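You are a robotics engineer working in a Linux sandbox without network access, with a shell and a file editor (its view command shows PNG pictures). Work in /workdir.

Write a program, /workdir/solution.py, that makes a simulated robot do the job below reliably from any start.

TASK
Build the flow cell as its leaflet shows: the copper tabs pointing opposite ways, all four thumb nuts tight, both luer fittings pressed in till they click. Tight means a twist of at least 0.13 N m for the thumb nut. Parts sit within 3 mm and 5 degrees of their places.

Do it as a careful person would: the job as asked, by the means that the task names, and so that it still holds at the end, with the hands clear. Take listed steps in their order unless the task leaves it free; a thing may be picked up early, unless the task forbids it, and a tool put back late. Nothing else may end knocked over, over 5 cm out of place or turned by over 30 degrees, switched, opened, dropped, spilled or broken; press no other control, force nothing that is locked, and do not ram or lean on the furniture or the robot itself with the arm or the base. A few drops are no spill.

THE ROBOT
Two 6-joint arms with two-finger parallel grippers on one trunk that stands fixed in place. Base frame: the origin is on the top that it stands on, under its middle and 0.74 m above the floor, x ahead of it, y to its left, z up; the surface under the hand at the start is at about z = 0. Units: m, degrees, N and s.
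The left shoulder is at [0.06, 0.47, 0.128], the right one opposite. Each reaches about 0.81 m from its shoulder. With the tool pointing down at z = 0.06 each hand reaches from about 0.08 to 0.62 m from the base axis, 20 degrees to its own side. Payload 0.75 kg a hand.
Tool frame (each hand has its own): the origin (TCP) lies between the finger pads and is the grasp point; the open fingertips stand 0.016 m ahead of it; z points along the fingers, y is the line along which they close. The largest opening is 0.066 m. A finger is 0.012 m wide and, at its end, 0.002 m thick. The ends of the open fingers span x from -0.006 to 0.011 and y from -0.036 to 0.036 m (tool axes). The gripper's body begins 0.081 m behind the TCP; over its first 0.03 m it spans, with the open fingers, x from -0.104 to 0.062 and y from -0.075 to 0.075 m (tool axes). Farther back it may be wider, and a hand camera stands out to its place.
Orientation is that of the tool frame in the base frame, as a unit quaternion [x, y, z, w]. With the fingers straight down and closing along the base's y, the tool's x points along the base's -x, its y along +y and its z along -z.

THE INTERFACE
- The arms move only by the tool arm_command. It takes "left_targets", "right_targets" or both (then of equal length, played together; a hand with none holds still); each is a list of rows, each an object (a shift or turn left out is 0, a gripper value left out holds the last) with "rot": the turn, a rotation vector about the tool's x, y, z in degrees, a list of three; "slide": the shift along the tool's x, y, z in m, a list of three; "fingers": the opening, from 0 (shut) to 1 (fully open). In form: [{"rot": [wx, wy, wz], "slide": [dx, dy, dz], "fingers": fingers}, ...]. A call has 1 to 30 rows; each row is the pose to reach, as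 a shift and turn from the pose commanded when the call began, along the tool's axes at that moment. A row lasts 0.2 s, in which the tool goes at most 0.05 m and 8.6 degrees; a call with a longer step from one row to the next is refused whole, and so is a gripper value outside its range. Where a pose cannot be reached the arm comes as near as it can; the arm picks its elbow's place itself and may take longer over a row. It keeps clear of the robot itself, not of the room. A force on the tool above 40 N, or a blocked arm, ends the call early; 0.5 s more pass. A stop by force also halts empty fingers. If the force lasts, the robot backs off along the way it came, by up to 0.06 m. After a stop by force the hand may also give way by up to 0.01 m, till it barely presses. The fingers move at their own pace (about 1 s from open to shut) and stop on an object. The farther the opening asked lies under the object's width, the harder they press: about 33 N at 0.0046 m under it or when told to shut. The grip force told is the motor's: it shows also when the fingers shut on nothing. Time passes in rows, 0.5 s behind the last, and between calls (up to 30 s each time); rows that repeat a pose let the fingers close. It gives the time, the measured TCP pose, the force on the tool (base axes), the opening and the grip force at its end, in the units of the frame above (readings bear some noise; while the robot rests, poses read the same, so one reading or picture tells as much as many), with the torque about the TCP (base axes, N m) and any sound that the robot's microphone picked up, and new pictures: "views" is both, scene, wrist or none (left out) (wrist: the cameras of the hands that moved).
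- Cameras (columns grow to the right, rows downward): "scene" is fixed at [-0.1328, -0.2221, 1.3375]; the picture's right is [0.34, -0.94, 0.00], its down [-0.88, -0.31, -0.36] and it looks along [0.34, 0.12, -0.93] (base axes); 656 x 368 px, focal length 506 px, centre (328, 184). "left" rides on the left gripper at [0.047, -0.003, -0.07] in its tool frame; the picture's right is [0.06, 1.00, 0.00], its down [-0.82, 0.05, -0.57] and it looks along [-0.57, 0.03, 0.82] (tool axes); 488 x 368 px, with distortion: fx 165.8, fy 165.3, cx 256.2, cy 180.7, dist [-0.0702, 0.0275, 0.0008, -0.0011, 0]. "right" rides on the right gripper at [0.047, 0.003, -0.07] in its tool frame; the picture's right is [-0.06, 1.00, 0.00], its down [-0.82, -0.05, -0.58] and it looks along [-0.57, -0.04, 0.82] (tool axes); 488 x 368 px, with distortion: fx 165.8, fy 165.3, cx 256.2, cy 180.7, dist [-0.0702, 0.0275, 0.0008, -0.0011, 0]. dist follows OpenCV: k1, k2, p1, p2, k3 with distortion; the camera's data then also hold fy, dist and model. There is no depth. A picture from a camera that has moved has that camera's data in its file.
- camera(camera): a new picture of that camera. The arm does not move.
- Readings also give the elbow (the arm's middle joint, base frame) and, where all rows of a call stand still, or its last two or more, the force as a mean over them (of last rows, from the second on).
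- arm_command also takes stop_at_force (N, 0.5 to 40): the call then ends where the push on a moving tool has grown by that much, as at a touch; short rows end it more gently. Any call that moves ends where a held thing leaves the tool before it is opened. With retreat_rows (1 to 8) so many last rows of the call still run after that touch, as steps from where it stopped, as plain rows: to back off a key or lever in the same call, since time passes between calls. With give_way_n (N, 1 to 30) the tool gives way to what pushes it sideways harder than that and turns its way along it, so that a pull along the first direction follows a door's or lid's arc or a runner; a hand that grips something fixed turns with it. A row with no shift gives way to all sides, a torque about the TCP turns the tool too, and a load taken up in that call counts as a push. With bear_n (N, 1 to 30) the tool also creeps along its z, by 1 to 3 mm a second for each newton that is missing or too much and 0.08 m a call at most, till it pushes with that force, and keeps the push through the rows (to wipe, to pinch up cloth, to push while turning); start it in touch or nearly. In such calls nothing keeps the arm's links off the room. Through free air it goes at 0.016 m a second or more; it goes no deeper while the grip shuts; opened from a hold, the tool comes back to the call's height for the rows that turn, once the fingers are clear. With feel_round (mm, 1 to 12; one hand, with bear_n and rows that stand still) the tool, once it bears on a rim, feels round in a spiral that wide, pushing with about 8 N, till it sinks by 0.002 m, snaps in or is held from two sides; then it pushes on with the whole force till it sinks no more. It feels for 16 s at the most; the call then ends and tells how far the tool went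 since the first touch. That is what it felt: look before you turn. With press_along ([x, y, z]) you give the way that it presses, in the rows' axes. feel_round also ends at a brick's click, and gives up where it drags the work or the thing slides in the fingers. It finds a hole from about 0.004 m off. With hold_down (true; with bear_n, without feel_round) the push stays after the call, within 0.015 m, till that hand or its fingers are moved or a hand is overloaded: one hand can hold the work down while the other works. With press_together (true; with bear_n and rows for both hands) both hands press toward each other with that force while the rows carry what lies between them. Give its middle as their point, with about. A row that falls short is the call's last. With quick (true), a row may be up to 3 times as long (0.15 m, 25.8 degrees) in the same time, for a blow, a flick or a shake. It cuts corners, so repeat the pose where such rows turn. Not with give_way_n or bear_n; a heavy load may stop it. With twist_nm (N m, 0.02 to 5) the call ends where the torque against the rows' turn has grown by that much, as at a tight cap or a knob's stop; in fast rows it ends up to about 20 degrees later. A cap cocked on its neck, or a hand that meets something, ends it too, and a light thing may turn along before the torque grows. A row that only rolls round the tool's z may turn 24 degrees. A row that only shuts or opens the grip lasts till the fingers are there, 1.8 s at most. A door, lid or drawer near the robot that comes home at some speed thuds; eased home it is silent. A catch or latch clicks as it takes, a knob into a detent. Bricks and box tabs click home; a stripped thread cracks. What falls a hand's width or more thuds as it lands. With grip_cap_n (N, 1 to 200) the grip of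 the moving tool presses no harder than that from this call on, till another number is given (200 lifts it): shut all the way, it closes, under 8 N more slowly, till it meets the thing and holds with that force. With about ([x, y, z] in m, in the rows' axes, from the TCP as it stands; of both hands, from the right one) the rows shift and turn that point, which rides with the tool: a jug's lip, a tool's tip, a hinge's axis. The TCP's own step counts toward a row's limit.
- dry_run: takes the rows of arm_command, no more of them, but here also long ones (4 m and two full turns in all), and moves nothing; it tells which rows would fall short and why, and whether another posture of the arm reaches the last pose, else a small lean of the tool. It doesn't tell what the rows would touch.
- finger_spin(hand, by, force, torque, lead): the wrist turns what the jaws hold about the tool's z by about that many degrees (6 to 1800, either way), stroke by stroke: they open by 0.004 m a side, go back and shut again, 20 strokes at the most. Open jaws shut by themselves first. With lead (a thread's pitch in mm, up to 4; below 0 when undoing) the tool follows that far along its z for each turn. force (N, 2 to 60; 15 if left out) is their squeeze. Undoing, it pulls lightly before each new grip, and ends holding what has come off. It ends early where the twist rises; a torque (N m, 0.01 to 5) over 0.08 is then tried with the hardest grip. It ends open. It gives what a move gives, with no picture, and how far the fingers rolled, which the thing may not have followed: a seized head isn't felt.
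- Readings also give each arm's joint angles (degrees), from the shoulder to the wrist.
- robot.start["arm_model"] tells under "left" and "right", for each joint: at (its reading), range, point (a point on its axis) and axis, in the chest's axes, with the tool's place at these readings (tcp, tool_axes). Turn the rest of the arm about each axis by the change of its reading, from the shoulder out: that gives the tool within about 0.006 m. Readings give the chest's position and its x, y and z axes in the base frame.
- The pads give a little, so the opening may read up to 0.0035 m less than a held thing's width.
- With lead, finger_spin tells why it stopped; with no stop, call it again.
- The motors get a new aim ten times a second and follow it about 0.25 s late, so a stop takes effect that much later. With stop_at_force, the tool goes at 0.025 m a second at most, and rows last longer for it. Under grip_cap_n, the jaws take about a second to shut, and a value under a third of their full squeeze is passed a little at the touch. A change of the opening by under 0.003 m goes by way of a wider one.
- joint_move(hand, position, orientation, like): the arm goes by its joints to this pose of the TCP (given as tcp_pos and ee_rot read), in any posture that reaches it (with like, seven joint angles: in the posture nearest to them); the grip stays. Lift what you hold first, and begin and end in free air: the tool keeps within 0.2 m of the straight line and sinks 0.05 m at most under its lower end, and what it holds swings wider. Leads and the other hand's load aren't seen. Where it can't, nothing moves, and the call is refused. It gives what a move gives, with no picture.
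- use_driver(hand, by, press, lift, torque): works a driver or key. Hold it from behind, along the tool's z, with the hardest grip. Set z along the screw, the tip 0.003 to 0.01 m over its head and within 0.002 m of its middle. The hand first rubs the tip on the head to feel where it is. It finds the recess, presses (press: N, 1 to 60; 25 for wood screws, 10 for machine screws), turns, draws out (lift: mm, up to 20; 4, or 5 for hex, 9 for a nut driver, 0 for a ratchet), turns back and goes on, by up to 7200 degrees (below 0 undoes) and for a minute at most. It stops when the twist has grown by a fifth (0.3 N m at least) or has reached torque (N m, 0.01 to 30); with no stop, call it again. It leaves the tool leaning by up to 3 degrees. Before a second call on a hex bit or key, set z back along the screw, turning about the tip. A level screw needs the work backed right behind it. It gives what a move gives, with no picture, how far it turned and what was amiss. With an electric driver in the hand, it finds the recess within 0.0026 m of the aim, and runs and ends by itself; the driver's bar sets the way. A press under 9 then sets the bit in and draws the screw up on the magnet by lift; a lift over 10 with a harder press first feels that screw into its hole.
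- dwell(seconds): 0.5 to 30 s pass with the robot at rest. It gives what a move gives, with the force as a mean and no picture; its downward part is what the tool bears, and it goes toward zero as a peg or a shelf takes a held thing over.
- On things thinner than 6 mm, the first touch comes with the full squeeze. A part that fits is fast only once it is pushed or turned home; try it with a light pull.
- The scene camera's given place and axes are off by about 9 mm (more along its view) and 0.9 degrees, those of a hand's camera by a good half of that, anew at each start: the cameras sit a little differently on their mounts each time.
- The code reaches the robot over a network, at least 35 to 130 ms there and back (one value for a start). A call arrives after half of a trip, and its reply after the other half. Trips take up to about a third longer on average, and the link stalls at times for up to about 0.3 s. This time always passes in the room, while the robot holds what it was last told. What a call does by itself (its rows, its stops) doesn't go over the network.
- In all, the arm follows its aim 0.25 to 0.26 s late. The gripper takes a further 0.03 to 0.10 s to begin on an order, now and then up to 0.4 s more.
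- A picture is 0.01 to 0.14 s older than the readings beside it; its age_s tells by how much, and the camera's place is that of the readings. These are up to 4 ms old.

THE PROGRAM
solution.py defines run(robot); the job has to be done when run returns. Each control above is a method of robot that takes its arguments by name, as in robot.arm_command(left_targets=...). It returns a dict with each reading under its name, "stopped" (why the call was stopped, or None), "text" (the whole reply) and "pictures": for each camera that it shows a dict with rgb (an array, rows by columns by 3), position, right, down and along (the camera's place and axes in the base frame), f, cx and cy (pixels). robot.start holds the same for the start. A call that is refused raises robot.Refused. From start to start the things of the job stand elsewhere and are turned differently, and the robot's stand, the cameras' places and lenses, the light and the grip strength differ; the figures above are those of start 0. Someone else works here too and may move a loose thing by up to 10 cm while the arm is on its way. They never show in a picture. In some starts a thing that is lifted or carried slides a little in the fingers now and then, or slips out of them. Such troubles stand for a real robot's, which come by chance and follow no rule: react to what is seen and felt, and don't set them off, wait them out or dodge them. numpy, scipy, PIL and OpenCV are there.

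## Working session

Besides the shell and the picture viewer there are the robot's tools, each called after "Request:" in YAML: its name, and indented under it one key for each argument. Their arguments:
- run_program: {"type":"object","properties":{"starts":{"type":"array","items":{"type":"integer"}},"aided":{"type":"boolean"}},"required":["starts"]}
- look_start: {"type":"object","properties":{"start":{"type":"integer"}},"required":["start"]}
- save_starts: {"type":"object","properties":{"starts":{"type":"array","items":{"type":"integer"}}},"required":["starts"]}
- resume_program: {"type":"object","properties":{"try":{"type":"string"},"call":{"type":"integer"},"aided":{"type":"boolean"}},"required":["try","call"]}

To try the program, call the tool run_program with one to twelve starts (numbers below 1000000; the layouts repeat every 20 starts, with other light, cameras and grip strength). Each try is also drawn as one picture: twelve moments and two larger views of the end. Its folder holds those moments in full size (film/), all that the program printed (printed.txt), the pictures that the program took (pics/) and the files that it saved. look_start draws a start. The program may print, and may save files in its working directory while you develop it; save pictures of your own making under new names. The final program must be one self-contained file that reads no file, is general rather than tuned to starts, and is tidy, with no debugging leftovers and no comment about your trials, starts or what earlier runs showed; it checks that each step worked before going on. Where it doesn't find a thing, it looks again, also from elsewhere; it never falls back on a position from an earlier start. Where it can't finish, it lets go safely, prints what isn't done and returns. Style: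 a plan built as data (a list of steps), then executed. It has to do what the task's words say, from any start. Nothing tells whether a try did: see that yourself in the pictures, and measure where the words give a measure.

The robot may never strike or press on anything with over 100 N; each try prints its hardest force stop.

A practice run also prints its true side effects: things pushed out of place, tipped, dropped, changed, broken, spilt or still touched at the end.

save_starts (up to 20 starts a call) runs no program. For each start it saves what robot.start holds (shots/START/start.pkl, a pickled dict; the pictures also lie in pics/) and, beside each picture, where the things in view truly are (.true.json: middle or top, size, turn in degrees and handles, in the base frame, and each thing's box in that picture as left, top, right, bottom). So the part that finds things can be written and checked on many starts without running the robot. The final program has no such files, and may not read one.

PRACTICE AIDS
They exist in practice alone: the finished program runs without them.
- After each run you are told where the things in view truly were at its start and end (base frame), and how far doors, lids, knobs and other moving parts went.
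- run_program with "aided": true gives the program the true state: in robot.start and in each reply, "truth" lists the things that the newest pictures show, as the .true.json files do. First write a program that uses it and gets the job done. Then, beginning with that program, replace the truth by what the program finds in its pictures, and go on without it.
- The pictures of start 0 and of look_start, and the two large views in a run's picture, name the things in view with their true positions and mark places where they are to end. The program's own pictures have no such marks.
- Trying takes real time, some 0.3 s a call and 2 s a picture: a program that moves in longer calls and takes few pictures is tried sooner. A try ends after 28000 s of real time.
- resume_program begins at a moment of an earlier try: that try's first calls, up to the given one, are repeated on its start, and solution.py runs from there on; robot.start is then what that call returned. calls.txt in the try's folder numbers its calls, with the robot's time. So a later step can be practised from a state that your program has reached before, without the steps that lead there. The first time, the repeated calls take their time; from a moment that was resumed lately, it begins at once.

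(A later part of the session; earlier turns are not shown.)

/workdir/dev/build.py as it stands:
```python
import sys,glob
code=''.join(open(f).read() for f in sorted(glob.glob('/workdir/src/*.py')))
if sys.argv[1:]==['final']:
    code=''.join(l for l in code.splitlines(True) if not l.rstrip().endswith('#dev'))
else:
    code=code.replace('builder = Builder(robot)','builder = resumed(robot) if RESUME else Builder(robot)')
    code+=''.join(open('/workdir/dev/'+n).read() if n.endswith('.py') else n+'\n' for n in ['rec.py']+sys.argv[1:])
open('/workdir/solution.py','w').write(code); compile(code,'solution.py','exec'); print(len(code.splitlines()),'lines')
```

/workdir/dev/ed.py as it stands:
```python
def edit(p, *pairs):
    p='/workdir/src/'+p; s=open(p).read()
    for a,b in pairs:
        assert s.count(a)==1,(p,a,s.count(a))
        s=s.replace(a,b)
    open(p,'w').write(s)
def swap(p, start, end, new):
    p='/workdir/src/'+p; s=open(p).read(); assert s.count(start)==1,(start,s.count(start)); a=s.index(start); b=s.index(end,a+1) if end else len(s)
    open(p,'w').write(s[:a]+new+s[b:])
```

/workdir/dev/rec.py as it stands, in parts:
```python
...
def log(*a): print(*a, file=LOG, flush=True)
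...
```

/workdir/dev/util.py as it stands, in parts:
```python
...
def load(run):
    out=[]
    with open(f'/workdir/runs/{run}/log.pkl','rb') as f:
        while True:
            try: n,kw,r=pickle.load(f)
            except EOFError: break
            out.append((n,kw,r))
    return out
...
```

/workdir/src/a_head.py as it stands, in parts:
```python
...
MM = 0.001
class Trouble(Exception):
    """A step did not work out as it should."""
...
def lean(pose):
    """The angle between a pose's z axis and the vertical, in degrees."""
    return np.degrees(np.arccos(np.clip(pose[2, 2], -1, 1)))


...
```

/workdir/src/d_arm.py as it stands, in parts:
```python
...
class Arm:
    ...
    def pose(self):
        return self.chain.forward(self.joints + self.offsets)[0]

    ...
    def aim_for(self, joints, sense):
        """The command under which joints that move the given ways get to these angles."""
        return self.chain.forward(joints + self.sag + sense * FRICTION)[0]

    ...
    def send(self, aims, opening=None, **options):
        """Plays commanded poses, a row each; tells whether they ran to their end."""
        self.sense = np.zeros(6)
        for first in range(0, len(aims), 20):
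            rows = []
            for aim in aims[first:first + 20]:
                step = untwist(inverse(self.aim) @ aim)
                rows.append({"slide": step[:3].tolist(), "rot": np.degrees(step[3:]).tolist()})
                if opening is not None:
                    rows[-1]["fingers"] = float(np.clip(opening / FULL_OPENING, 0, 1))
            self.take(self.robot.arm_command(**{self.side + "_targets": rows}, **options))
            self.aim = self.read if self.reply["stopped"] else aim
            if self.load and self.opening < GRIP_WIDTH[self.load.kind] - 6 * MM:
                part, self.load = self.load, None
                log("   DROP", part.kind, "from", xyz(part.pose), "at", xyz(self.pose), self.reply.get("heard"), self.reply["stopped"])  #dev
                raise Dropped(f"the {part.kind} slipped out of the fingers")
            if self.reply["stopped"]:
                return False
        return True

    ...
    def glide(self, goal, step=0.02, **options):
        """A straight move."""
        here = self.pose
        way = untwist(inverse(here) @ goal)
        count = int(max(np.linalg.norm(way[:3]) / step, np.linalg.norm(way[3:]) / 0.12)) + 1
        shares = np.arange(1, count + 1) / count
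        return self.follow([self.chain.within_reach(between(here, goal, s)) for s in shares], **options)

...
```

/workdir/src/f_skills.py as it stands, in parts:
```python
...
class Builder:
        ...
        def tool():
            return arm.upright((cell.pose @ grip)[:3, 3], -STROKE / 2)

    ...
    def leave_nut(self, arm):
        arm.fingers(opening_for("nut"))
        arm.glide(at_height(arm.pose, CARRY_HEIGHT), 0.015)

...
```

```bash
cd /workdir && sed -n 290,530p src/f_skills.py; cat src/g_plan.py; cat dev/rec.py; cat dev/tr.sh
```

```text
        arm.run_up(raised(goal, 1 * MM), depth + 1 * MM)
        arm.sink(goal[2, 3] - depth, TOUCH)
        log("   dip", self.dips, aside * 1000)  #dev
        return self.measure(arm, target, mouth)

    def insert(self, arm, target, mouth, depth, enough):
        """Dips the load into a mouth till it sinks in far enough.

        Each dip makes up for where the earlier ones came down, and after some it feels round.
        """
        lead = np.zeros(2)
        for _ in range(8):
            radius = min(0.5 * MM * np.sqrt(max(self.dips - 1, 0)), 2.2 * MM)
            around = radius * np.array([np.cos(2.4 * self.dips), np.sin(2.4 * self.dips)])
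            miss = self.dip(arm, target, mouth, lead + around, depth)
            if miss[2, 3] < -enough and lean(miss) < 4:
                return
            self.dips += 1
            lead -= 0.4 * (miss[:2, 3] - around)
            if miss[2, 3] < -2 * MM:
                arm.glide(raised(arm.pose, 5 * MM - miss[2, 3]), 0.006, free=False)
        raise Trouble(f"the {arm.load.kind} won't go in")

    def let_go(self, arm, seat):
        part, arm.load = arm.load, None
        arm.fingers(opening_for(part.kind))
        self.cell.fitted.append(Part(part.kind, seat))
        arm.glide(at_height(arm.pose, CARRY_HEIGHT), 0.015)

    def put_back(self):
        """Sets a load down where it was taken from."""
        for arm in self.arms:
            if arm.load:
                part, goal = arm.load, arm.load.pose @ inverse(arm.hold)
                arm.travel(raised(goal, 0.02))
                arm.settle(raised(goal, 5 * MM), 1.5 * MM, 3)
                arm.glide(goal, 0.003)
                arm.load = None
                arm.fingers(opening_for(part.kind))
                self.loose.append(part)

    def lies_flat(self, arm):
        """Whether the topmost plate is seen to lie at its seat."""
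        cell, view = self.cell, arm.look()
        plate = cell.plates()[-1]
        view.cover(cell.pose, cell.rods())
        seat = inverse(view.pose) @ cell.pose @ plate.pose
        fit = view.grope(seat, plate.edges, ASKEW)
        miss = inverse(seat) @ fit.pose
        log("   CHECK", plate.kind, round(fit.support, 2), round(fit.shown, 2), show(miss))  #dev
        near_truth(self.robot, self.cell.pose, plate.kind)  #dev
        return fit.support > 0.65 and lean(miss) < 2 and np.linalg.norm(miss[:3, 3]) < 3.5 * MM

    def pat(self, arm, opening, rub=False):
        """Presses the fingertips on the part laid last; tells how far above its place they stop."""
        part = self.cell.fitted[-1]
        goal = raised(self.cell.pose @ part.pose @ self.choice.grip, bite(part.kind))
        arm.fingers(opening)
        arm.glide(raised(goal, 0.022), 0.012)
        arm.settle(raised(goal, 0.014), 1.2 * MM, 3)
        arm.sink(goal[2, 3] - 6 * MM, TOUCH + 2)
        if rub:
            angles = np.arange(1, 25) * np.pi / 6
            shifts = 4 * MM * np.sin(angles / 4)[:, None] * np.c_[np.cos(angles), np.sin(angles), 0 * angles]
            arm.send([frame(shift) @ arm.aim for shift in shifts])
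            arm.sink(goal[2, 3] - 6 * MM, TOUCH + 2)
        height = arm.pose[2, 3] - goal[2, 3]
        log("   pat", opening, rub, (inverse(self.cell.pose) @ arm.pose)[:3, 3] * 1000 - (inverse(self.cell.pose) @ goal)[:3, 3] * 1000, arm.push)  #dev
        arm.glide(raised(arm.pose, 0.015), 0.008, free=False)
        return height

    def straddle(self, rod):
        """Brings open, upright fingers round the nut on a rod, with the wrist rolled back."""
        cell = self.cell
        grip = level((*RODS[rod], cell.top())) @ grip_on("nut", 0, 0)

        arm = min(self.arms, key=lambda arm: arm.chain.strain(arm.upright((cell.pose @ grip)[:3, 3]))
                  + 0.3 * (apart(arm.pose, cell.pose) > 0.1))

        def tool():
            return arm.upright((cell.pose @ grip)[:3, 3], -STROKE / 2)

        self.take_turn(arm)
        if abs(arm.opening - opening_for("nut")) > 2 * MM:
            arm.fingers(opening_for("nut"))
        self.come_over(arm, inverse(cell.pose) @ at_height(tool(), CARRY_HEIGHT))
        for _ in range(2):
            arm.settle(at_height(tool(), ROD_TOP + 0.014 + FINGERTIP), 1.3 * MM, 4)
            self.watch(arm, cell)
            if apart(arm.pose, tool()) < 1.6 * MM:
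                break
        arm.glide(tool(), 0.005)
        log("   straddle", arm.side, rod, round(arm.rolled), (inverse(cell.pose @ grip) @ arm.pose)[:3, 3] * 1000, round(lean(arm.pose), 1))  #dev
        return arm

    def leave_nut(self, arm):
        arm.fingers(opening_for("nut"))
        arm.glide(at_height(arm.pose, CARRY_HEIGHT), 0.015)

    # ---- steps

    def calibrate(self, side):
        """Parks an arm and finds out how its camera sits."""
        arm = next(arm for arm in self.arms if arm.side == side)
        self.park(arm)
        views = []
        for opening in (FULL_OPENING, 0.03):
            arm.fingers(opening)
            views.append((View(self.robot.camera(camera=side)["pictures"][side]), arm.opening))
        if not arm.find_mount(views):
            arm.travel(self.outlook(arm, 0.3, 30))
            raise Trouble(f"the {side} camera doesn't show its fingers")
        log("mount", show(arm.mount))  #dev

    def locate(self, kind):
        """Finds the base."""
        for view, middle, span in self.surveys():
            cell = Cell(kind, level((*middle, 0)))
            for score, cell.pose in view.match(cell, cell.pose, span, 3 * MM, 2):
                log("   candidate", kind, round(score, 2), xyz(cell.pose))  #dev
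                self.cell = cell
                arm = min(self.arms, key=lambda arm: np.linalg.norm(arm.chain.wrist(pointing_down(cell.pose[:3, 3]))))
                self.take_turn(arm)
                if score > LEAST_SCORE - 0.05 and self.find_cell(arm, arm.upright(cell.pose[:3, 3])):
                    return
        raise Trouble("the base isn't to be seen")

    def stack(self, kind):
        """Threads a plate onto the four rods; a second copper plate with its tab the other way."""
        cell = self.cell
        yaws = [round(heading(plate.pose) + 180) % 360 for plate in cell.plates() if plate.kind == kind == "copper"]
        arm, seat = self.fetch(kind, (0, 0, cell.top()), yaws=yaws)
        self.align(arm, cell, at_height(seat, ROD_TOP + 5 * MM))
        self.insert(arm, cell, at_height(seat, ROD_TOP), 9 * MM, 5.5 * MM)
        tips = apply(inverse(arm.hold), [(PAD + x, 0, FINGERTIP) for x in (-5 * MM, 5 * MM)])[:, 2].min()
        arm.glide(cell.pose @ raised(seat, max(-tips, 0) + 0.5 * MM) @ inverse(arm.hold), 0.007, free=False)
        log("   down", show(inverse(cell.pose @ seat) @ arm.pose @ arm.hold), arm.reply[arm.side + "_wrist_force"])  #dev
        self.let_go(arm, seat)

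    def bed_down(self, kind):
        """Sees that the plate lies flat on the stack, and presses it down if it doesn't."""
        arm = self.choice.arm
        if not self.lies_flat(arm):
            height = self.pat(arm, 48 * MM)
            arm.glide(at_height(arm.pose, CARRY_HEIGHT), 0.015, opening=FULL_OPENING)
            if not self.lies_flat(arm) and height > 3 * MM:
                raise Trouble(f"the {kind} hangs on the rods")

    def inlay(self, kind):
        """Sets the felt into the window of the topmost frame, whose height it feels first."""
        plate = self.cell.plates()[-1]
        arm, seat = self.fetch(kind, plate.pose[:3, 3])
        window, mouth = self.top_plate(arm), raised(inverse(plate.pose) @ seat, HEIGHT[plate.kind])
        arm.glide(window.pose @ raised(mouth, 0.025) @ inverse(arm.hold))
        self.watch(arm, window)
        self.align(arm, window, raised(mouth, 6 * MM))
        rim = self.dip(arm, window, mouth, np.array([0, 5 * MM]), 5 * MM)[2, 3]
        self.insert(arm, window, raised(mouth, np.clip(rim, -3 * MM, 3 * MM)), 4.5 * MM, 1.7 * MM)
        self.let_go(arm, seat)

    def tuck_in(self, kind):
        """Feels that the felt is flush with its frame, and rubs it in if it isn't."""
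        arm = self.choice.arm
        rim = self.pat(arm, 42 * MM)
        flush = any(self.pat(arm, 12 * MM, rub) < rim + 1.5 * MM for rub in (False, True, True))
        arm.glide(at_height(arm.pose, CARRY_HEIGHT), 0.015)
        arm.look(); near_truth(self.robot, self.cell.pose, kind)  #dev
        if not flush:
            raise Trouble("the felt stands out of the frame")

    def put_on(self, rod):
        """Sets a nut on a rod."""
        cell = self.cell
        arm, seat = self.fetch("nut", (*RODS[rod], cell.top()), range(0, 360, 30))
        self.align(arm, cell, at_height(seat, ROD_TOP + 5 * MM))
        self.insert(arm, cell, at_height(seat, ROD_TOP), 7 * MM, 4 * MM)
        self.let_go(arm, at_height(seat, ROD_TOP - 8 * MM))

    def run_down(self, rod):
        """Spins the nut down, stroke by stroke, till it is snug."""
        arm, nut = self.straddle(rod), self.cell.fitted[-1]
        for stroke in range(14):
            if not self.close_on(arm, "nut"):
                self.leave_nut(arm)
                self.cell.fitted.pop()
                raise Missing("there is no nut on the rod")
            place = arm.pose  #dev
            free = arm.roll(STROKE / 2 - arm.rolled, twist_nm=SNUG)
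            log("   stroke", stroke, round(arm.rolled), "T", round(arm.torque, 2), "w", arm.opening, (arm.pose[:3, 3] - place[:3, 3]) * 1000, (inverse(self.cell.pose) @ arm.pose)[:3, 3] * 1000)  #dev
            if not free:
                nut.pose = at_height(nut.pose, self.cell.top())
                self.leave_nut(arm)
                return
            arm.fingers(opening_for("nut"))
            arm.roll(-STROKE / 2 - arm.rolled)
        self.leave_nut(arm)
        raise Trouble("the nut turns without coming down")

    def tighten(self, rod):
        """Turns a nut on in small steps till its torque, less the wrist's friction, is reached.

        Fingers that slip on the nut wander off it, which ends the turn too.
        """
        arm = self.straddle(rod)
        idle = np.mean([arm.wring() for _ in range(5)])
        if not self.close_on(arm, "nut"):
            self.leave_nut(arm)
            raise Trouble("the fingers didn't get hold of the nut")
        place, twists = arm.pose, [0, 0]
        while arm.rolled < STROKE / 2 and apart(arm.pose, place) < 2 * MM and np.mean(twists[-3:]) < TIGHT:
            twists.append(arm.wring() - idle)
        log("   tighten", rod, round(idle * 100), np.round(np.array(twists) * 100).astype(int), round(apart(arm.pose, place) * 1000, 1), arm.opening)  #dev
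        self.leave_nut(arm)
        arm.look(); near_truth(self.robot, self.cell.pose, "nut")  #dev
        if sorted(twists)[-2] < TIGHT_ENOUGH:
            raise Trouble("the nut isn't tight yet")

    def press_in(self, port):
        """Pushes a luer fitting into a port of the end plate till it clicks."""
        plate = self.cell.plates()[-1]
        arm, seat = self.fetch("luer", (*PORTS[port], self.cell.top()))
        lid, mouth = self.top_plate(arm), inverse(plate.pose) @ seat
        arm.glide(lid.pose @ raised(mouth, 0.015) @ inverse(arm.hold))
        self.watch(arm, lid)
        self.align(arm, lid, raised(mouth, 5 * MM))
        arm.sounds = ""
        self.insert(arm, lid, mouth, 6.5 * MM, 3.5 * MM)
        for _ in range(14):
            if "snap" in arm.sounds or arm.push > arm.idle + 21:
                break
            arm.send([raised(arm.aim, -depth * MM) for depth in (1, 2, 2)])
            log("   press", show(inverse(lid.pose @ mouth) @ arm.pose @ arm.hold), arm.push, arm.sounds)  #dev
        if "snap" not in arm.sounds:
            raise Trouble("the luer didn't click")
        self.let_go(arm, raised(seat, -LUER_STEM))
        arm.look(); near_truth(self.robot, self.cell.pose, "luer")  #dev



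# ---------------------------------------------------------------- the plan

def layers(*kinds):
    return [(action, kind) for kind in kinds for action in ("stack", "bed_down")]


PLAN = [
    ("calibrate", "right"),
    ("calibrate", "left"),
    ("locate", "cell"),
    *layers("copper", "graphite", "gasket", "frame", "membrane", "frame"),
    ("inlay", "felt"),
    ("tuck_in", "felt"),
    *layers("gasket", "graphite", "copper", "end plate"),
    *[(action, rod) for rod in range(len(RODS)) for action in ("put_on", "run_down")],
    *[("tighten", rod) for rod in range(len(RODS))],
    *[("press_in", port) for port in range(len(PORTS))],
]
ATTEMPTS = 6


def carry_out(builder, steps):
    """Does the steps in turn, trying again where one goes wrong; returns those not done."""
    done, failures = 0, [0] * len(steps)
    done, steps = resume_steps(builder, steps)  #dev
    while done < len(steps) and failures[done] < ATTEMPTS:
        action, what = steps[done]
        try:
            if failures[done] % 3 == 2:
                builder.put_back()
            log("STEP", action, what, "attempt", failures[done], "call", builder.robot.n)  #dev
            getattr(builder, action)(what)
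            done += 1
            save(builder, done)  #dev
        except (Trouble, builder.robot.Refused) as trouble:
            print(f"{action} {what}: {trouble}")
            failures[done] += 1
            done -= isinstance(trouble, Missing)
            log("TROUBLE", action, what, trouble); trouble_hook(builder, done)  #dev
    return steps[done:]


def run(robot):
    robot = Recorder(robot)  #dev
    builder = Builder(robot)
    left = carry_out(builder, PLAN)
    try:
        builder.put_back()
    except Dropped as trouble:
        print(trouble)
    builder.take_turn(None)
    print("Not done: " + ", ".join(f"{action} {what}" for action, what in left) if left
          else "The flow cell is built.")
    end_hook(builder)  #dev

# ---- dev only
import pickle, sys, time
np.set_printoptions(precision=1, suppress=True, linewidth=200)
LOG = open("trace.txt", "w")
FITS = open("fits.pkl", "wb")
def log(*a): print(*a, file=LOG, flush=True)
def show(T):
    x = untwist(T); return np.r_[x[:3] * 1000, np.degrees(x[3:])].round(1)
def xyz(T): return np.r_[T[:3, 3] * 1000, heading(T), lean(T)].round(1)
T0, SPENT = time.time(), {}
_fit, _init = View.fit, View.__init__
def _init2(s, picture):
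    _init(s, picture); s.tag = picture.get("tag")
def _fit2(s, pose, shape, spread, *a, **k):
    f = _fit(s, pose, shape, spread, *a, **k)
    E = shape(inverse(f.pose)[:3, 3]); E = E[s.shows(apply(f.pose, E[None, :, :3]))[0] & (E[:, 6] > 0)]
    pickle.dump((s.tag, getattr(getattr(shape, "__self__", None), "kind", "other"), pose, f.pose, E.astype("f4"), f.support, 100 * f.shown), FITS); FITS.flush()
    return f
View.fit, View.__init__ = _fit2, _init2
class Recorder:
    def __init__(s, robot):
        s.robot, s.start, s.Refused, s.calls = robot, robot.start, robot.Refused, []
        s.file = open("log.pkl", "wb"); s.n = s.base = s._c = s.clock = 0; s.truth = robot.start.get("truth")
        s.dump("start", {}, robot.start)
    def dump(s, name, kw, r):
        for c, p in (r.get("pictures") or {}).items(): p["tag"] = (s.n, c)
        r = dict(r, n=s.n)
        if r.get("pictures"):
            r["pictures"] = {c: {**p, "rgb": cv2.imencode(".png", np.asarray(p["rgb"]))[1].tobytes()} for c, p in r["pictures"].items()}
        pickle.dump((name, kw, r), s.file); s.file.flush()
    def __getattr__(s, name):
        def f(**kw):
            t = time.time(); r = getattr(s.robot, name)(**kw); e = SPENT.setdefault(name, [0, 0]); e[0] += 1; e[1] += time.time() - t; s.n += 1; s.dump(name, kw, r); s.clock = r.get("clock", getattr(s, "_c", 0)); s._c = s.clock
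            if r.get("truth"): s.truth = r["truth"]
            extra = [l for l in r["text"].split("\n") if l and not l.startswith(("left_", "right_", "chest", "clock", "pictures", "left joints", "right joints", "truth", "stops so far"))]
            if name == "camera": log("   #", s.n, "camera", kw["camera"])
            elif r.get("stopped") or extra: log("   #", s.n, name, "|".join(extra)[:600])
            return r
        return f
KIND = {"copper collector": "copper", "graphite electrode": "graphite", "flow frame": "frame", "membrane plate": "membrane", "carbon felt block": "felt", "thumb nut": "nut", "cell base": "cell", "luer fitting": "luer"}
def things(tr): return tr["things"] if isinstance(tr, dict) else tr
def truth_parts(tr):
    out = []
    for t in things(tr):
        k = KIND.get(t["name"], t["name"]); T = level((*t["centre"][:2], t["foot_top_z"][0]), t["yaw"])
        if k == "copper": T = T @ frame((-0.01, 0, 0))
        out.append(Cell(k, T) if k == "cell" else Part(k, T))
    return out
def near_truth(robot, T, kind=None, r=0.07):
    for t in things(robot.truth or []):
        if np.hypot(*(np.array(t["centre"][:2]) - T[:2, 3])) < r and (kind is None or KIND.get(t["name"], t["name"]) in (kind, "cell")): log("      truth", t["name"], t["centre"], t["yaw"], t["tilt"], t["foot_top_z"])
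def _enc(o, memo):
    if isinstance(o, (Recorder, View)): return ("@", None, type(o).__name__, None)
    if type(o).__name__ in ("Part", "Cell", "Arm", "Chain", "Builder", "Choice"):
        if id(o) in memo: return ("@", id(o), None, None)
        memo.add(id(o)); return ("@", id(o), type(o).__name__, _enc({k: v for k, v in o.__dict__.items() if k != "reply"}, memo))
    if isinstance(o, dict): return ("@d", [(_enc(k, memo), _enc(v, memo)) for k, v in o.items()])
    if isinstance(o, (list, tuple)): return ("@l" if isinstance(o, list) else "@t", [_enc(x, memo) for x in o])
    return o
def _dec(o, memo, robot):
    if not isinstance(o, tuple): return o
    if o[0] == "@d": return dict((_dec(k, memo, robot), _dec(v, memo, robot)) for k, v in o[1])
    if o[0] in ("@l", "@t"): return (list if o[0] == "@l" else tuple)(_dec(x, memo, robot) for x in o[1])
    if o[1] is None: return robot if o[2] == "Recorder" else None
    if o[2] is None: return memo[o[1]]
    c = globals()[o[2]]; x = memo[o[1]] = c.__new__(c); x.__dict__.update(_dec(o[3], memo, robot)); return x
def save(b, done=0):
    n = b.robot.n
    pickle.dump((_enc(b, set()), done), open(f"state{n}.pkl", "wb"))
    log("SAVED", n, "clock", b.robot.clock, "real", round(time.time() - T0), "cpu", round(time.process_time()), {k: (v[0], round(v[1])) for k, v in SPENT.items()})
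def restore(robot, run, call):
    e, done = pickle.load(open(f"/workdir/runs/{run}/state{call}.pkl", "rb")); robot.n = call
    b = _dec(e, {}, robot); b.done = done
    for a in b.arms: a.reply = {"stopped": None, a.side + "_wrist_force": [0, 0, 0]}
    return b
RESUME = None
def resumed(robot):
    b = restore(robot, *RESUME[:2]); b.__dict__.setdefault("dips", 0)
    for a in b.arms: a.__dict__.setdefault("idle", 0.0)
    return b
def resume_steps(b, steps):
    if not RESUME: return 0, steps
    done = steps.index(RESUME[3]) if len(RESUME) > 3 else b.done
    return done, steps[:done + (RESUME[2] if len(RESUME) > 2 else 99)]
def all_truth(b):
    for t in things(b.robot.truth or []): log("      truth", t["name"], t["centre"], t["yaw"], t["tilt"], t["foot_top_z"])
def trouble_hook(b, done):
    save(b, done)
    if b.robot.truth:
        b.robot.camera(camera="scene"); log("      truth:", [(KIND.get(t["name"], t["name"]), np.round(np.array(t["centre"]) * 1000).astype(int).tolist(), t["yaw"], t["tilt"]) for t in things(b.robot.truth) if t["foot_top_z"][0] < 0.02 or t["tilt"] > 2])
def end_hook(b):
    if b.robot.truth: b.robot.camera(camera="scene"); all_truth(b)
#!/bin/bash
# tr.sh RUN [from-pattern] [n] : compact trace
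awk '/ camera /{n=$2; next} /^      ->|settle|SAVED/{next} /^   load/{l=" | load " $2 " " $3; next} /^   learn/{printf "%s learn %s %s %s %s%s\n", n,$2,$3,$4,$5,l; l=""; next} /NOT SEEN/{print n, $0 l; l=""; next} {print}' /workdir/runs/$1/trace.txt | tr -s ' ' | cut -c1-190
```

```bash
cd /workdir && nproc && free -g | head -2 && dev/tr.sh 024_start1 | head -60 && head -5 runs/022_start1/calls.txt && sed -n 615,625p runs/022_start1/calls.txt && grep SAVED runs/022_start1/trace.txt | cut -c1-60 | tail -12; df -h /workdir | tail -1
```

```text
2
               total        used        free      shared  buff/cache   available
Mem:               3           0           3           0           0           3
STEP tighten 0 attempt 0 call 621
622 NOT SEEN cell 0.16 0.86
622 NOT SEEN cell 0.42 0.74
622 NOT SEEN cell 0.53 0.32
622 NOT SEEN cell 0.84 0.31
625 NOT SEEN cell 0.72 0.89
625 learn cell 0.72 0.89 innov
628 learn cell 0.51 0.66 innov
633 learn cell 0.53 0.64 innov
638 NOT SEEN glimpse cell 0.5 0.66
 straddle right 0 -42 [ 37.9 -101.8 -30. ] 178.5
 width 0.0 22.6
TROUBLE tighten 0 the fingers didn't get hold of the nut
 truth: [('cell', [249, -133, 41], -82.0, 0), ('nut', [465, -164, 8], 155.0, 0), ('nut', [319, -175, 8], 44.0, 0), ('nut', [368, -118, 8], 123.0, 0), ('luer', [484, -66, 15], 59.0, 0)]
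STEP tighten 0 attempt 1 call 649
650 NOT SEEN cell 0.65 0.58
650 learn cell 0.65 0.58 innov
 # 651 arm_command right hand out of reach, approached as far as the arm can: row 10 (row 10: joint 6 at its end (1 is at the shoulder); short by 0.005 m and 4.0 degrees)
654 learn cell 0.56 0.55 innov
659 learn cell 0.5 0.53 innov
664 learn cell 0.55 0.56 innov
 straddle right 0 -30 [ 93. -84.8 -15.3] 175.8
 width 0.0003 22.9
TROUBLE tighten 0 the fingers didn't get hold of the nut
 truth: [('cell', [249, -133, 41], -82.0, 0), ('nut', [465, -164, 8], 155.0, 0), ('nut', [319, -175, 8], 44.0, 0), ('nut', [368, -118, 8], 123.0, 0)]
STEP tighten 0 attempt 2 call 676
677 NOT SEEN cell 0.57 0.59
677 NOT SEEN cell 0.41 0.68
677 NOT SEEN cell 0.29 0.44
677 NOT SEEN cell 0.41 0.19
 # 678 arm_command right hand out of reach, approached as far as the arm can: row 4 (row 4: joint 6 at its end (1 is at the shoulder); short by 0.004 m and 4.0 degrees)
681 NOT SEEN cell 0.73 0.79
681 learn cell 0.73 0.79 innov
683 learn cell 0.66 0.6 innov
688 learn cell 0.63 0.59 innov
693 learn cell 0.61 0.59 innov
 straddle right 0 -84 [ 79.5 -82.5 -7.1] 178.9
 width 0.0 22.7
TROUBLE tighten 0 the fingers didn't get hold of the nut
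 truth: [('cell', [249, -133, 41], -82.0, 0), ('nut', [465, -164, 8], 155.0, 0), ('nut', [319, -175, 8], 44.0, 0), ('nut', [368, -118, 8], 123.0, 0), ('luer', [484, -66, 15], 59.0, 0)]
STEP tighten 0 attempt 3 call 704
708 NOT SEEN cell 0.73 0.77
708 learn cell 0.73 0.77 innov
710 learn cell 0.65 0.61 innov
715 learn cell 0.6 0.58 innov
720 learn cell 0.59 0.58 innov
 straddle right 0 -84 [ 79.4 -83.2 -6.8] 179.5
 width 0.0 22.2
TROUBLE tighten 0 the fingers didn't get hold of the nut
 truth: [('cell', [249, -133, 41], -82.0, 0), ('nut', [465, -164, 8], 155.0, 0), ('nut', [319, -175, 8], 44.0, 0), ('nut', [368, -118, 8], 123.0, 0), ('luer', [484, -66, 15], 59.0, 0)]
STEP tighten 0 attempt 4 call 731
735 NOT SEEN cell 0.72 0.78
735 learn cell 0.72 0.78 innov
737 learn cell 0.66 0.62 innov
742 learn cell 0.62 0.58 innov
747 learn cell 0.7 0.59 innov
 straddle right 0 -84 [ 80.2 -84.9 -5.7] 179.7
 width 0.0 22.5
TROUBLE tighten 0 the fingers didn't get hold of the nut
 truth: [('cell', [249, -133, 41], -82.0, 0), ('nut', [465, -164, 8], 155.0, 0), ('nut', [319, -175, 8], 44.0, 0), ('nut', [368, -118, 8], 123.0, 0), ('luer', [484, -66, 15], 59.0, 0)]
1 2.1 s arm_command
2 2.9 s arm_command
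3 3.1 s camera
4 4.5 s arm_command
5 4.7 s camera
615 1346.4 s arm_command
616 1349.4 s arm_command
617 1350.5 s arm_command
618 1355.2 s arm_command
619 1356.3 s arm_command
620 1357.9 s arm_command
621 1358.0 s camera
622 1363.0 s arm_command
623 1366.6 s arm_command
624 1366.7 s camera
625 1369.6 s arm_command
SAVED 468 clock 1037.4 real 1233 cpu 171 {'arm_command': (34
SAVED 483 clock 1069.5 real 1264 cpu 177 {'arm_command': (35
SAVED 490 clock 1079.3 real 1278 cpu 178 {'arm_command': (35
SAVED 510 clock 1122.6 real 1317 cpu 185 {'arm_command': (36
SAVED 560 clock 1221.1 real 1512 cpu 186 {'arm_command': (41
SAVED 621 clock 1357.9 real 1764 cpu 191 {'arm_command': (46
SAVED 645 clock 1403.3 real 1838 cpu 192 {'arm_command': (48
SAVED 661 clock 1427.5 real 1868 cpu 193 {'arm_command': (49
SAVED 681 clock 1458.8 real 1910 cpu 193 {'arm_command': (51
SAVED 698 clock 1483.9 real 1940 cpu 194 {'arm_command': (52
SAVED 714 clock 1507.5 real 1965 cpu 194 {'arm_command': (53
SAVED 731 clock 1532.4 real 1995 cpu 195 {'arm_command': (54
/dev/vda        252G  2.5G   79G   4% /
```

```bash
cd /workdir && sed -n 1,60p runs/024_start1/trace.txt | cut -c1-200; grep -E "STEP|TROUBLE" runs/022_start1/trace.txt | tail -22
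```

```text
STEP tighten 0 attempt 0 call 621
   # 622 camera right
   NOT SEEN cell 0.16 0.86
   NOT SEEN cell 0.42 0.74
   NOT SEEN cell 0.53 0.32
   NOT SEEN cell 0.84 0.31
   # 625 camera right
   NOT SEEN cell 0.72 0.89
   learn cell 0.72 0.89 innov [ 3.4 -0.3  0.4 -0.1 -0.2 -0.5] offs [-0.4  0.5 -0.4 -1.3  0.6  0.7] sd [0.2 0.2 0.5]
      -> [ 253.5 -133.8    0.    97.     0.1]
   # 628 camera right
   learn cell 0.51 0.66 innov [0.1 0.1 0.3 0.1 0.1 0. ] offs [-0.4  0.6 -0.4 -1.3  0.5  0.6] sd [0.1 0.3 0.4]
      -> [ 254.  -133.5    0.1   97.2    0. ]
   settle 0 [103.5 -26.8  21.9] -109.6
   settle 1 [106.2 -24.3  23.2] -107.9
   settle 2 [105.8 -21.8  26. ] -107.8
   settle 3 [105.4 -22.8  25.1] -107.9
   # 633 camera right
   learn cell 0.53 0.64 innov [0.2 0.2 0.1 0.1 0.  0.1] offs [-0.5  0.6 -0.4 -1.3  0.5  0.5] sd [0.1 0.2 0.4]
      -> [ 254.2 -133.3    0.1   97.3    0. ]
   settle 0 [106.2 -21.6  26.2] -107.9
   settle 1 [106.1 -22.5  26.2] -107.9
   settle 2 [105.8 -22.2  25.7] -107.9
   settle 3 [106.  -22.   26.2] -108.1
   # 638 camera right
   NOT SEEN glimpse cell 0.5 0.66
   straddle right 0 -42 [  37.9 -101.8  -30. ] 178.5
   width 0.0 22.6
TROUBLE tighten 0 the fingers didn't get hold of the nut
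SAVED 648 clock 1426.4 real 1113 cpu 14 {'camera': (5, 4), 'arm_command': (22, 38)}
   # 649 camera scene
      truth: [('cell', [249, -133, 41], -82.0, 0), ('nut', [465, -164, 8], 155.0, 0), ('nut', [319, -175, 8], 44.0, 0), ('nut', [368, -118, 8], 123.0, 0), ('luer', [484, -66, 15], 59.0, 0)]
STEP tighten 0 attempt 1 call 649
   # 650 camera right
   NOT SEEN cell 0.65 0.58
   learn cell 0.65 0.58 innov [1.2 0.  0.2 0.6 0.  0.3] offs [-0.4  0.5 -0.3 -1.5  0.3  0.5] sd [0.2 0.2 0.7]
      -> [ 255.4 -134.1    0.2   97.6    0.4]
   # 651 arm_command right hand out of reach, approached as far as the arm can: row 10 (row 10: joint 6 at its end (1 is at the shoulder); short by 0.005 m and 4.0 degrees)
   # 654 camera right
   learn cell 0.56 0.55 innov [ 0.2 -0.5  0.7 -0.1 -0.  -0.2] offs [-0.4  0.6 -0.3 -1.5  0.2  0.5] sd [0.4 0.2 0.5]
      -> [ 255.6 -133.9    0.3   97.5    0.4]
   settle 0 [102.9 -86.5  19.2] -127.3
   settle 1 [102.7 -87.3  13. ] -127.4
   settle 2 [101.7 -86.   15.4] -127.4
   settle 3 [100.3 -83.7  13.4] -127.1
   # 659 camera right
   learn cell 0.5 0.53 innov [-0.2  0.5 -0.4  0.1  0.1 -0.1] offs [-0.4  0.6 -0.4 -1.5  0.2  0.3] sd [0.3 0.2 0.3]
      -> [ 255.5 -133.8    0.3   97.6    0.4]
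   settle 0 [ 98.8 -81.1  14.1] -127.2
   settle 1 [ 99.8 -76.6  15.4] -127.3
   settle 2 [ 98.5 -75.9  15.9] -127.2
   settle 3 [ 99.2 -76.1  14.6] -127.2
   # 664 camera right
   learn cell 0.55 0.56 innov [ 0.1 -0.2 -0.2 -0.  -0.  -0. ] offs [-0.4  0.5 -0.4 -1.5  0.3  0.4] sd [0.3 0.1 0.3]
      -> [ 255.6 -133.8    0.3   97.4    0.4]
   straddle right 0 -30 [ 93.  -84.8 -15.3] 175.8
   width 0.0003 22.9
TROUBLE tighten 0 the fingers didn't get hold of the nut
SAVED 675 clock 1487.2 real 1156 cpu 18 {'camera': (10, 9), 'arm_command': (44, 72)}
   # 676 camera scene
STEP screw_on 0 attempt 0 call 347
STEP screw_on 1 attempt 0 call 408
STEP screw_on 2 attempt 0 call 468
TROUBLE screw_on 2 the cell is out of sight
STEP screw_on 2 attempt 1 call 484
TROUBLE screw_on 2 the cell is out of sight
STEP screw_on 2 attempt 2 call 496
TROUBLE screw_on 2 the cell is out of sight
STEP screw_on 2 attempt 3 call 511
STEP screw_on 3 attempt 0 call 560
STEP tighten 0 attempt 0 call 621
TROUBLE tighten 0 the fingers slipped on the nut before it was tight
STEP tighten 0 attempt 1 call 646
TROUBLE tighten 0 the fingers slipped on the nut before it was tight
STEP tighten 0 attempt 2 call 662
TROUBLE tighten 0 the fingers slipped on the nut before it was tight
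STEP tighten 0 attempt 3 call 682
TROUBLE tighten 0 the fingers slipped on the nut before it was tight
STEP tighten 0 attempt 4 call 699
TROUBLE tighten 0 the fingers slipped on the nut before it was tight
STEP tighten 0 attempt 5 call 715
TROUBLE tighten 0 the fingers slipped on the nut before it was tight
```

```bash
cd /workdir && cat > tmp/rd.py <<'E'
import pickle,sys
f=open(f'/workdir/runs/{sys.argv[1]}/log.pkl','rb')
want=set(map(int,sys.argv[2].split(',')))
while True:
    try: n,kw,r=pickle.load(f)
    except EOFError: break
    if r['n'] in want: print(n,{k:v for k,v in r.items() if k not in('pictures','truth')})
E
python3 tmp/rd.py 024_start1 651; tail -30 runs/022_start1/trace.txt | cut -c1-150; ls runs/022_start1 | head -20
```

```text
arm_command {'stopped': None, 'text': "clock: 1432.9\nleft_tcp_pos: [0.3169, 0.4298, 0.2445]\nleft_ee_rot: [0.109, 0.994, 0.021, 0.005]\nleft_wrist_force: [-1.4, -0.4, -0.8]\nleft_torque: [-0.02, 0.01, 0.0]\nleft_grip_width: 0.0659\nleft_grip_force: 0.1\nleft_joint angles: [10.8, -18.9, 0.0, 106.5, -2.4, 92.1, -1.8]\nleft_elbow: [0.0232, 0.4767, 0.4317]\nright_tcp_pos: [0.2355, -0.1681, 0.2006]\nright_ee_rot: [0.848, 0.529, -0.01, -0.007]\nright_wrist_force: [-2.4, -6.0, -4.0]\nright_torque: [0.05, -0.03, 0.08]\nright_grip_width: 0.0316\nright_grip_force: 0.1\nright_joint angles: [59.1, -1.2, 0.0, 96.8, 1.3, 85.1, 175.1]\nright_elbow: [0.0876, -0.4236, 0.4302]\nright hand out of reach, approached as far as the arm can: row 10 (row 10: joint 6 at its end (1 is at the shoulder); short by 0.005 m and 4.0 degrees)\nright joints allow a turn about the tool's z of: [0.0, -350.0]\nchest position: [0.0002, -0.0001, 0.1279]\nchest axes: [[1.0, 0.0, 0.0], [0.0, 1.0, 0.0], [0.0, 0.0, 1.0]]\nstops so far: 2, the hardest at 55 N", 'clock':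 1432.9, 'left_tcp_pos': [0.3169, 0.4298, 0.2445], 'left_ee_rot': [0.109, 0.994, 0.021, 0.005], 'left_wrist_force': [-1.4, -0.4, -0.8], 'left_torque': [-0.02, 0.01, 0.0], 'left_grip_width': 0.0659, 'left_grip_force': 0.1, 'left_joint angles': [10.8, -18.9, 0.0, 106.5, -2.4, 92.1, -1.8], 'left_elbow': [0.0232, 0.4767, 0.4317], 'right_tcp_pos': [0.2355, -0.1681, 0.2006], 'right_ee_rot': [0.848, 0.529, -0.01, -0.007], 'right_wrist_force': [-2.4, -6.0, -4.0], 'right_torque': [0.05, -0.03, 0.08], 'right_grip_width': 0.0316, 'right_grip_force': 0.1, 'right_joint angles': [59.1, -1.2, 0.0, 96.8, 1.3, 85.1, 175.1], 'right_elbow': [0.0876, -0.4236, 0.4302], 'right hand out of reach, approached as far as the arm can': 'row 10 (row 10: joint 6 at its end (1 is at the shoulder); short by 0.005 m and 4.0 degrees)', "right joints allow a turn about the tool's z of": [0.0, -350.0], 'chest position': [0.0002, -0.0001, 0.1279], 'chest axes': [[1.0, 0.0, 0.0], [0.0, 1.0, 0.0], [0.0, 0.0, 1.0]], 'stops so far': '2, the hardest at 55 N', 'n': 651}
      truth graphite electrode [0.239, -0.126, 0.028] 91.0 0 [0.026, 0.031]
      truth gasket [0.239, -0.126, 0.032] -88.0 0 [0.031, 0.033]
      truth flow frame [0.238, -0.126, 0.046] -89.0 0 [0.042, 0.05]
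      truth membrane plate [0.238, -0.126, 0.042] -89.0 0 [0.041, 0.042]
      truth flow frame [0.239, -0.126, 0.037] -89.0 0 [0.033, 0.041]
      truth gasket [0.239, -0.126, 0.051] 92.0 0 [0.05, 0.052]
      truth graphite electrode [0.239, -0.126, 0.055] -89.0 0 [0.052, 0.057]
      truth copper collector [0.239, -0.136, 0.025] -88.0 0 [0.024, 0.026]
      truth end plate [0.239, -0.126, 0.064] 92.0 0 [0.059, 0.069]
      truth thumb nut [0.217, -0.091, 0.077] -153.0 0 [0.069, 0.085]
      truth thumb nut [0.259, -0.09, 0.077] -142.0 0 [0.069, 0.085]
      truth thumb nut [0.218, -0.163, 0.077] 10.0 0 [0.069, 0.085]
      truth thumb nut [0.26, -0.162, 0.077] 172.0 0 [0.069, 0.085]
   # 735 camera scene
      truth cell base [0.239, -0.126, 0.041] -89.0 0 [0.0, 0.082]
      truth copper collector [0.239, -0.116, 0.058] 92.0 0 [0.057, 0.059]
      truth graphite electrode [0.239, -0.126, 0.028] 91.0 0 [0.026, 0.031]
      truth gasket [0.239, -0.126, 0.032] -88.0 0 [0.031, 0.033]
      truth flow frame [0.238, -0.126, 0.046] -89.0 0 [0.042, 0.05]
      truth membrane plate [0.238, -0.126, 0.042] -89.0 0 [0.041, 0.042]
      truth flow frame [0.239, -0.126, 0.037] -89.0 0 [0.033, 0.041]
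      truth gasket [0.239, -0.126, 0.051] 92.0 0 [0.05, 0.052]
      truth graphite electrode [0.239, -0.126, 0.055] -89.0 0 [0.052, 0.057]
      truth copper collector [0.239, -0.136, 0.025] -88.0 0 [0.024, 0.026]
      truth end plate [0.239, -0.126, 0.064] 92.0 0 [0.059, 0.069]
      truth thumb nut [0.217, -0.091, 0.077] -153.0 0 [0.069, 0.085]
      truth thumb nut [0.259, -0.09, 0.077] -142.0 0 [0.069, 0.085]
      truth thumb nut [0.218, -0.163, 0.077] 10.0 0 [0.069, 0.085]
      truth thumb nut [0.26, -0.162, 0.077] 172.0 0 [0.069, 0.085]
      truth luer fitting [0.484, -0.066, 0.015] 59.0 0 [0.0, 0.03]
calls.txt
film
film.png
fits.pkl
log.pkl
pics
printed.txt
solution.py
state10.pkl
state103.pkl
state126.pkl
state14.pkl
state147.pkl
state171.pkl
state177.pkl
state193.pkl
state225.pkl
state246.pkl
state260.pkl
state264.pkl
```

```bash
cd /workdir && grep -h "^   # [0-9]* arm_command" runs/*/trace.txt | sed 's/^   # [0-9]* //' | sed 's/[0-9.]\+/N/g' | sort | uniq -c | sort -rn | head -40 | cut -c1-330; grep -h "out of reach" runs/*/trace.txt | cut -c1-260 | head
```

```text
    211 arm_command None stops so far: N, the hardest at N N
      5 arm_command stopped in row N (right hand): the torque grew by the amount asked; the commanded pose is now the measured one
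      4 arm_command stopped in row N (right hand): the force on the tool passed its limit at N N (the readings are from after the stop); the commanded pose is now the measured one stops so far: N, the hardest at N N|stopped in row N (right hand): the force on the tool passed its limit at N N (the readings are from after the stop
      2 arm_command the right tool went since the first touch: [-N, -N, -N]
      2 arm_command stopped in row N (left hand): the force on the tool passed its limit at N N (the readings are from after the stop); the commanded pose is now the measured one stops so far: N, the hardest at N N|stopped in row N (left hand): the force on the tool passed its limit at N N (the readings are from after the stop);
      2 arm_command stopped in row N (left hand): the force on the tool passed its limit at N N (the readings are from after the stop); the commanded pose is now the measured one
      2 arm_command right hand out of reach, approached as far as the arm can: row N (row N: joint N at its end (N is at the shoulder); short by N m and N degrees)
      1 arm_command stopped in row N (right hand): the held thing left the tool; the commanded pose is now the measured one stopped in row N (right hand): the held thing left the tool; the commanded pose is now the measured one
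      1 arm_command heard: snap
   # 651 arm_command right hand out of reach, approached as far as the arm can: row 10 (row 10: joint 6 at its end (1 is at the shoulder); short by 0.005 m and 4.0 degrees)
   # 678 arm_command right hand out of reach, approached as far as the arm can: row 4 (row 4: joint 6 at its end (1 is at the shoulder); short by 0.004 m and 4.0 degrees)
```

```bash
cd /workdir/dev && python3 - <<'E'
from ed import *
edit('d_arm.py',('''            self.aim = self.read if self.reply["stopped"] else aim
''','''            self.aim = self.read if self.reply["stopped"] else aim
            if not self.reply["stopped"] and f"(row {len(rows)}:" in self.reply["text"]:
                self.aim = self.aim_for(self.joints, 0)
'''))
edit('f_skills.py',('''        arm.glide(tool(), 0.005)
        log("   straddle"''','''        arm.glide(tool(), 0.005, stop_at_force=15)
        log("   straddle"'''),('''round(lean(arm.pose), 1))  #dev
        return arm
''','''round(lean(arm.pose), 1))  #dev
        if np.linalg.norm(arm.pose[:3, 3] - tool()[:3, 3]) > 5 * MM:
            self.leave_nut(arm)
            raise Trouble("the fingers didn't get round the nut")
        return arm
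'''))
E
cd /workdir && python3 dev/build.py
```

```text
1704 lines
```

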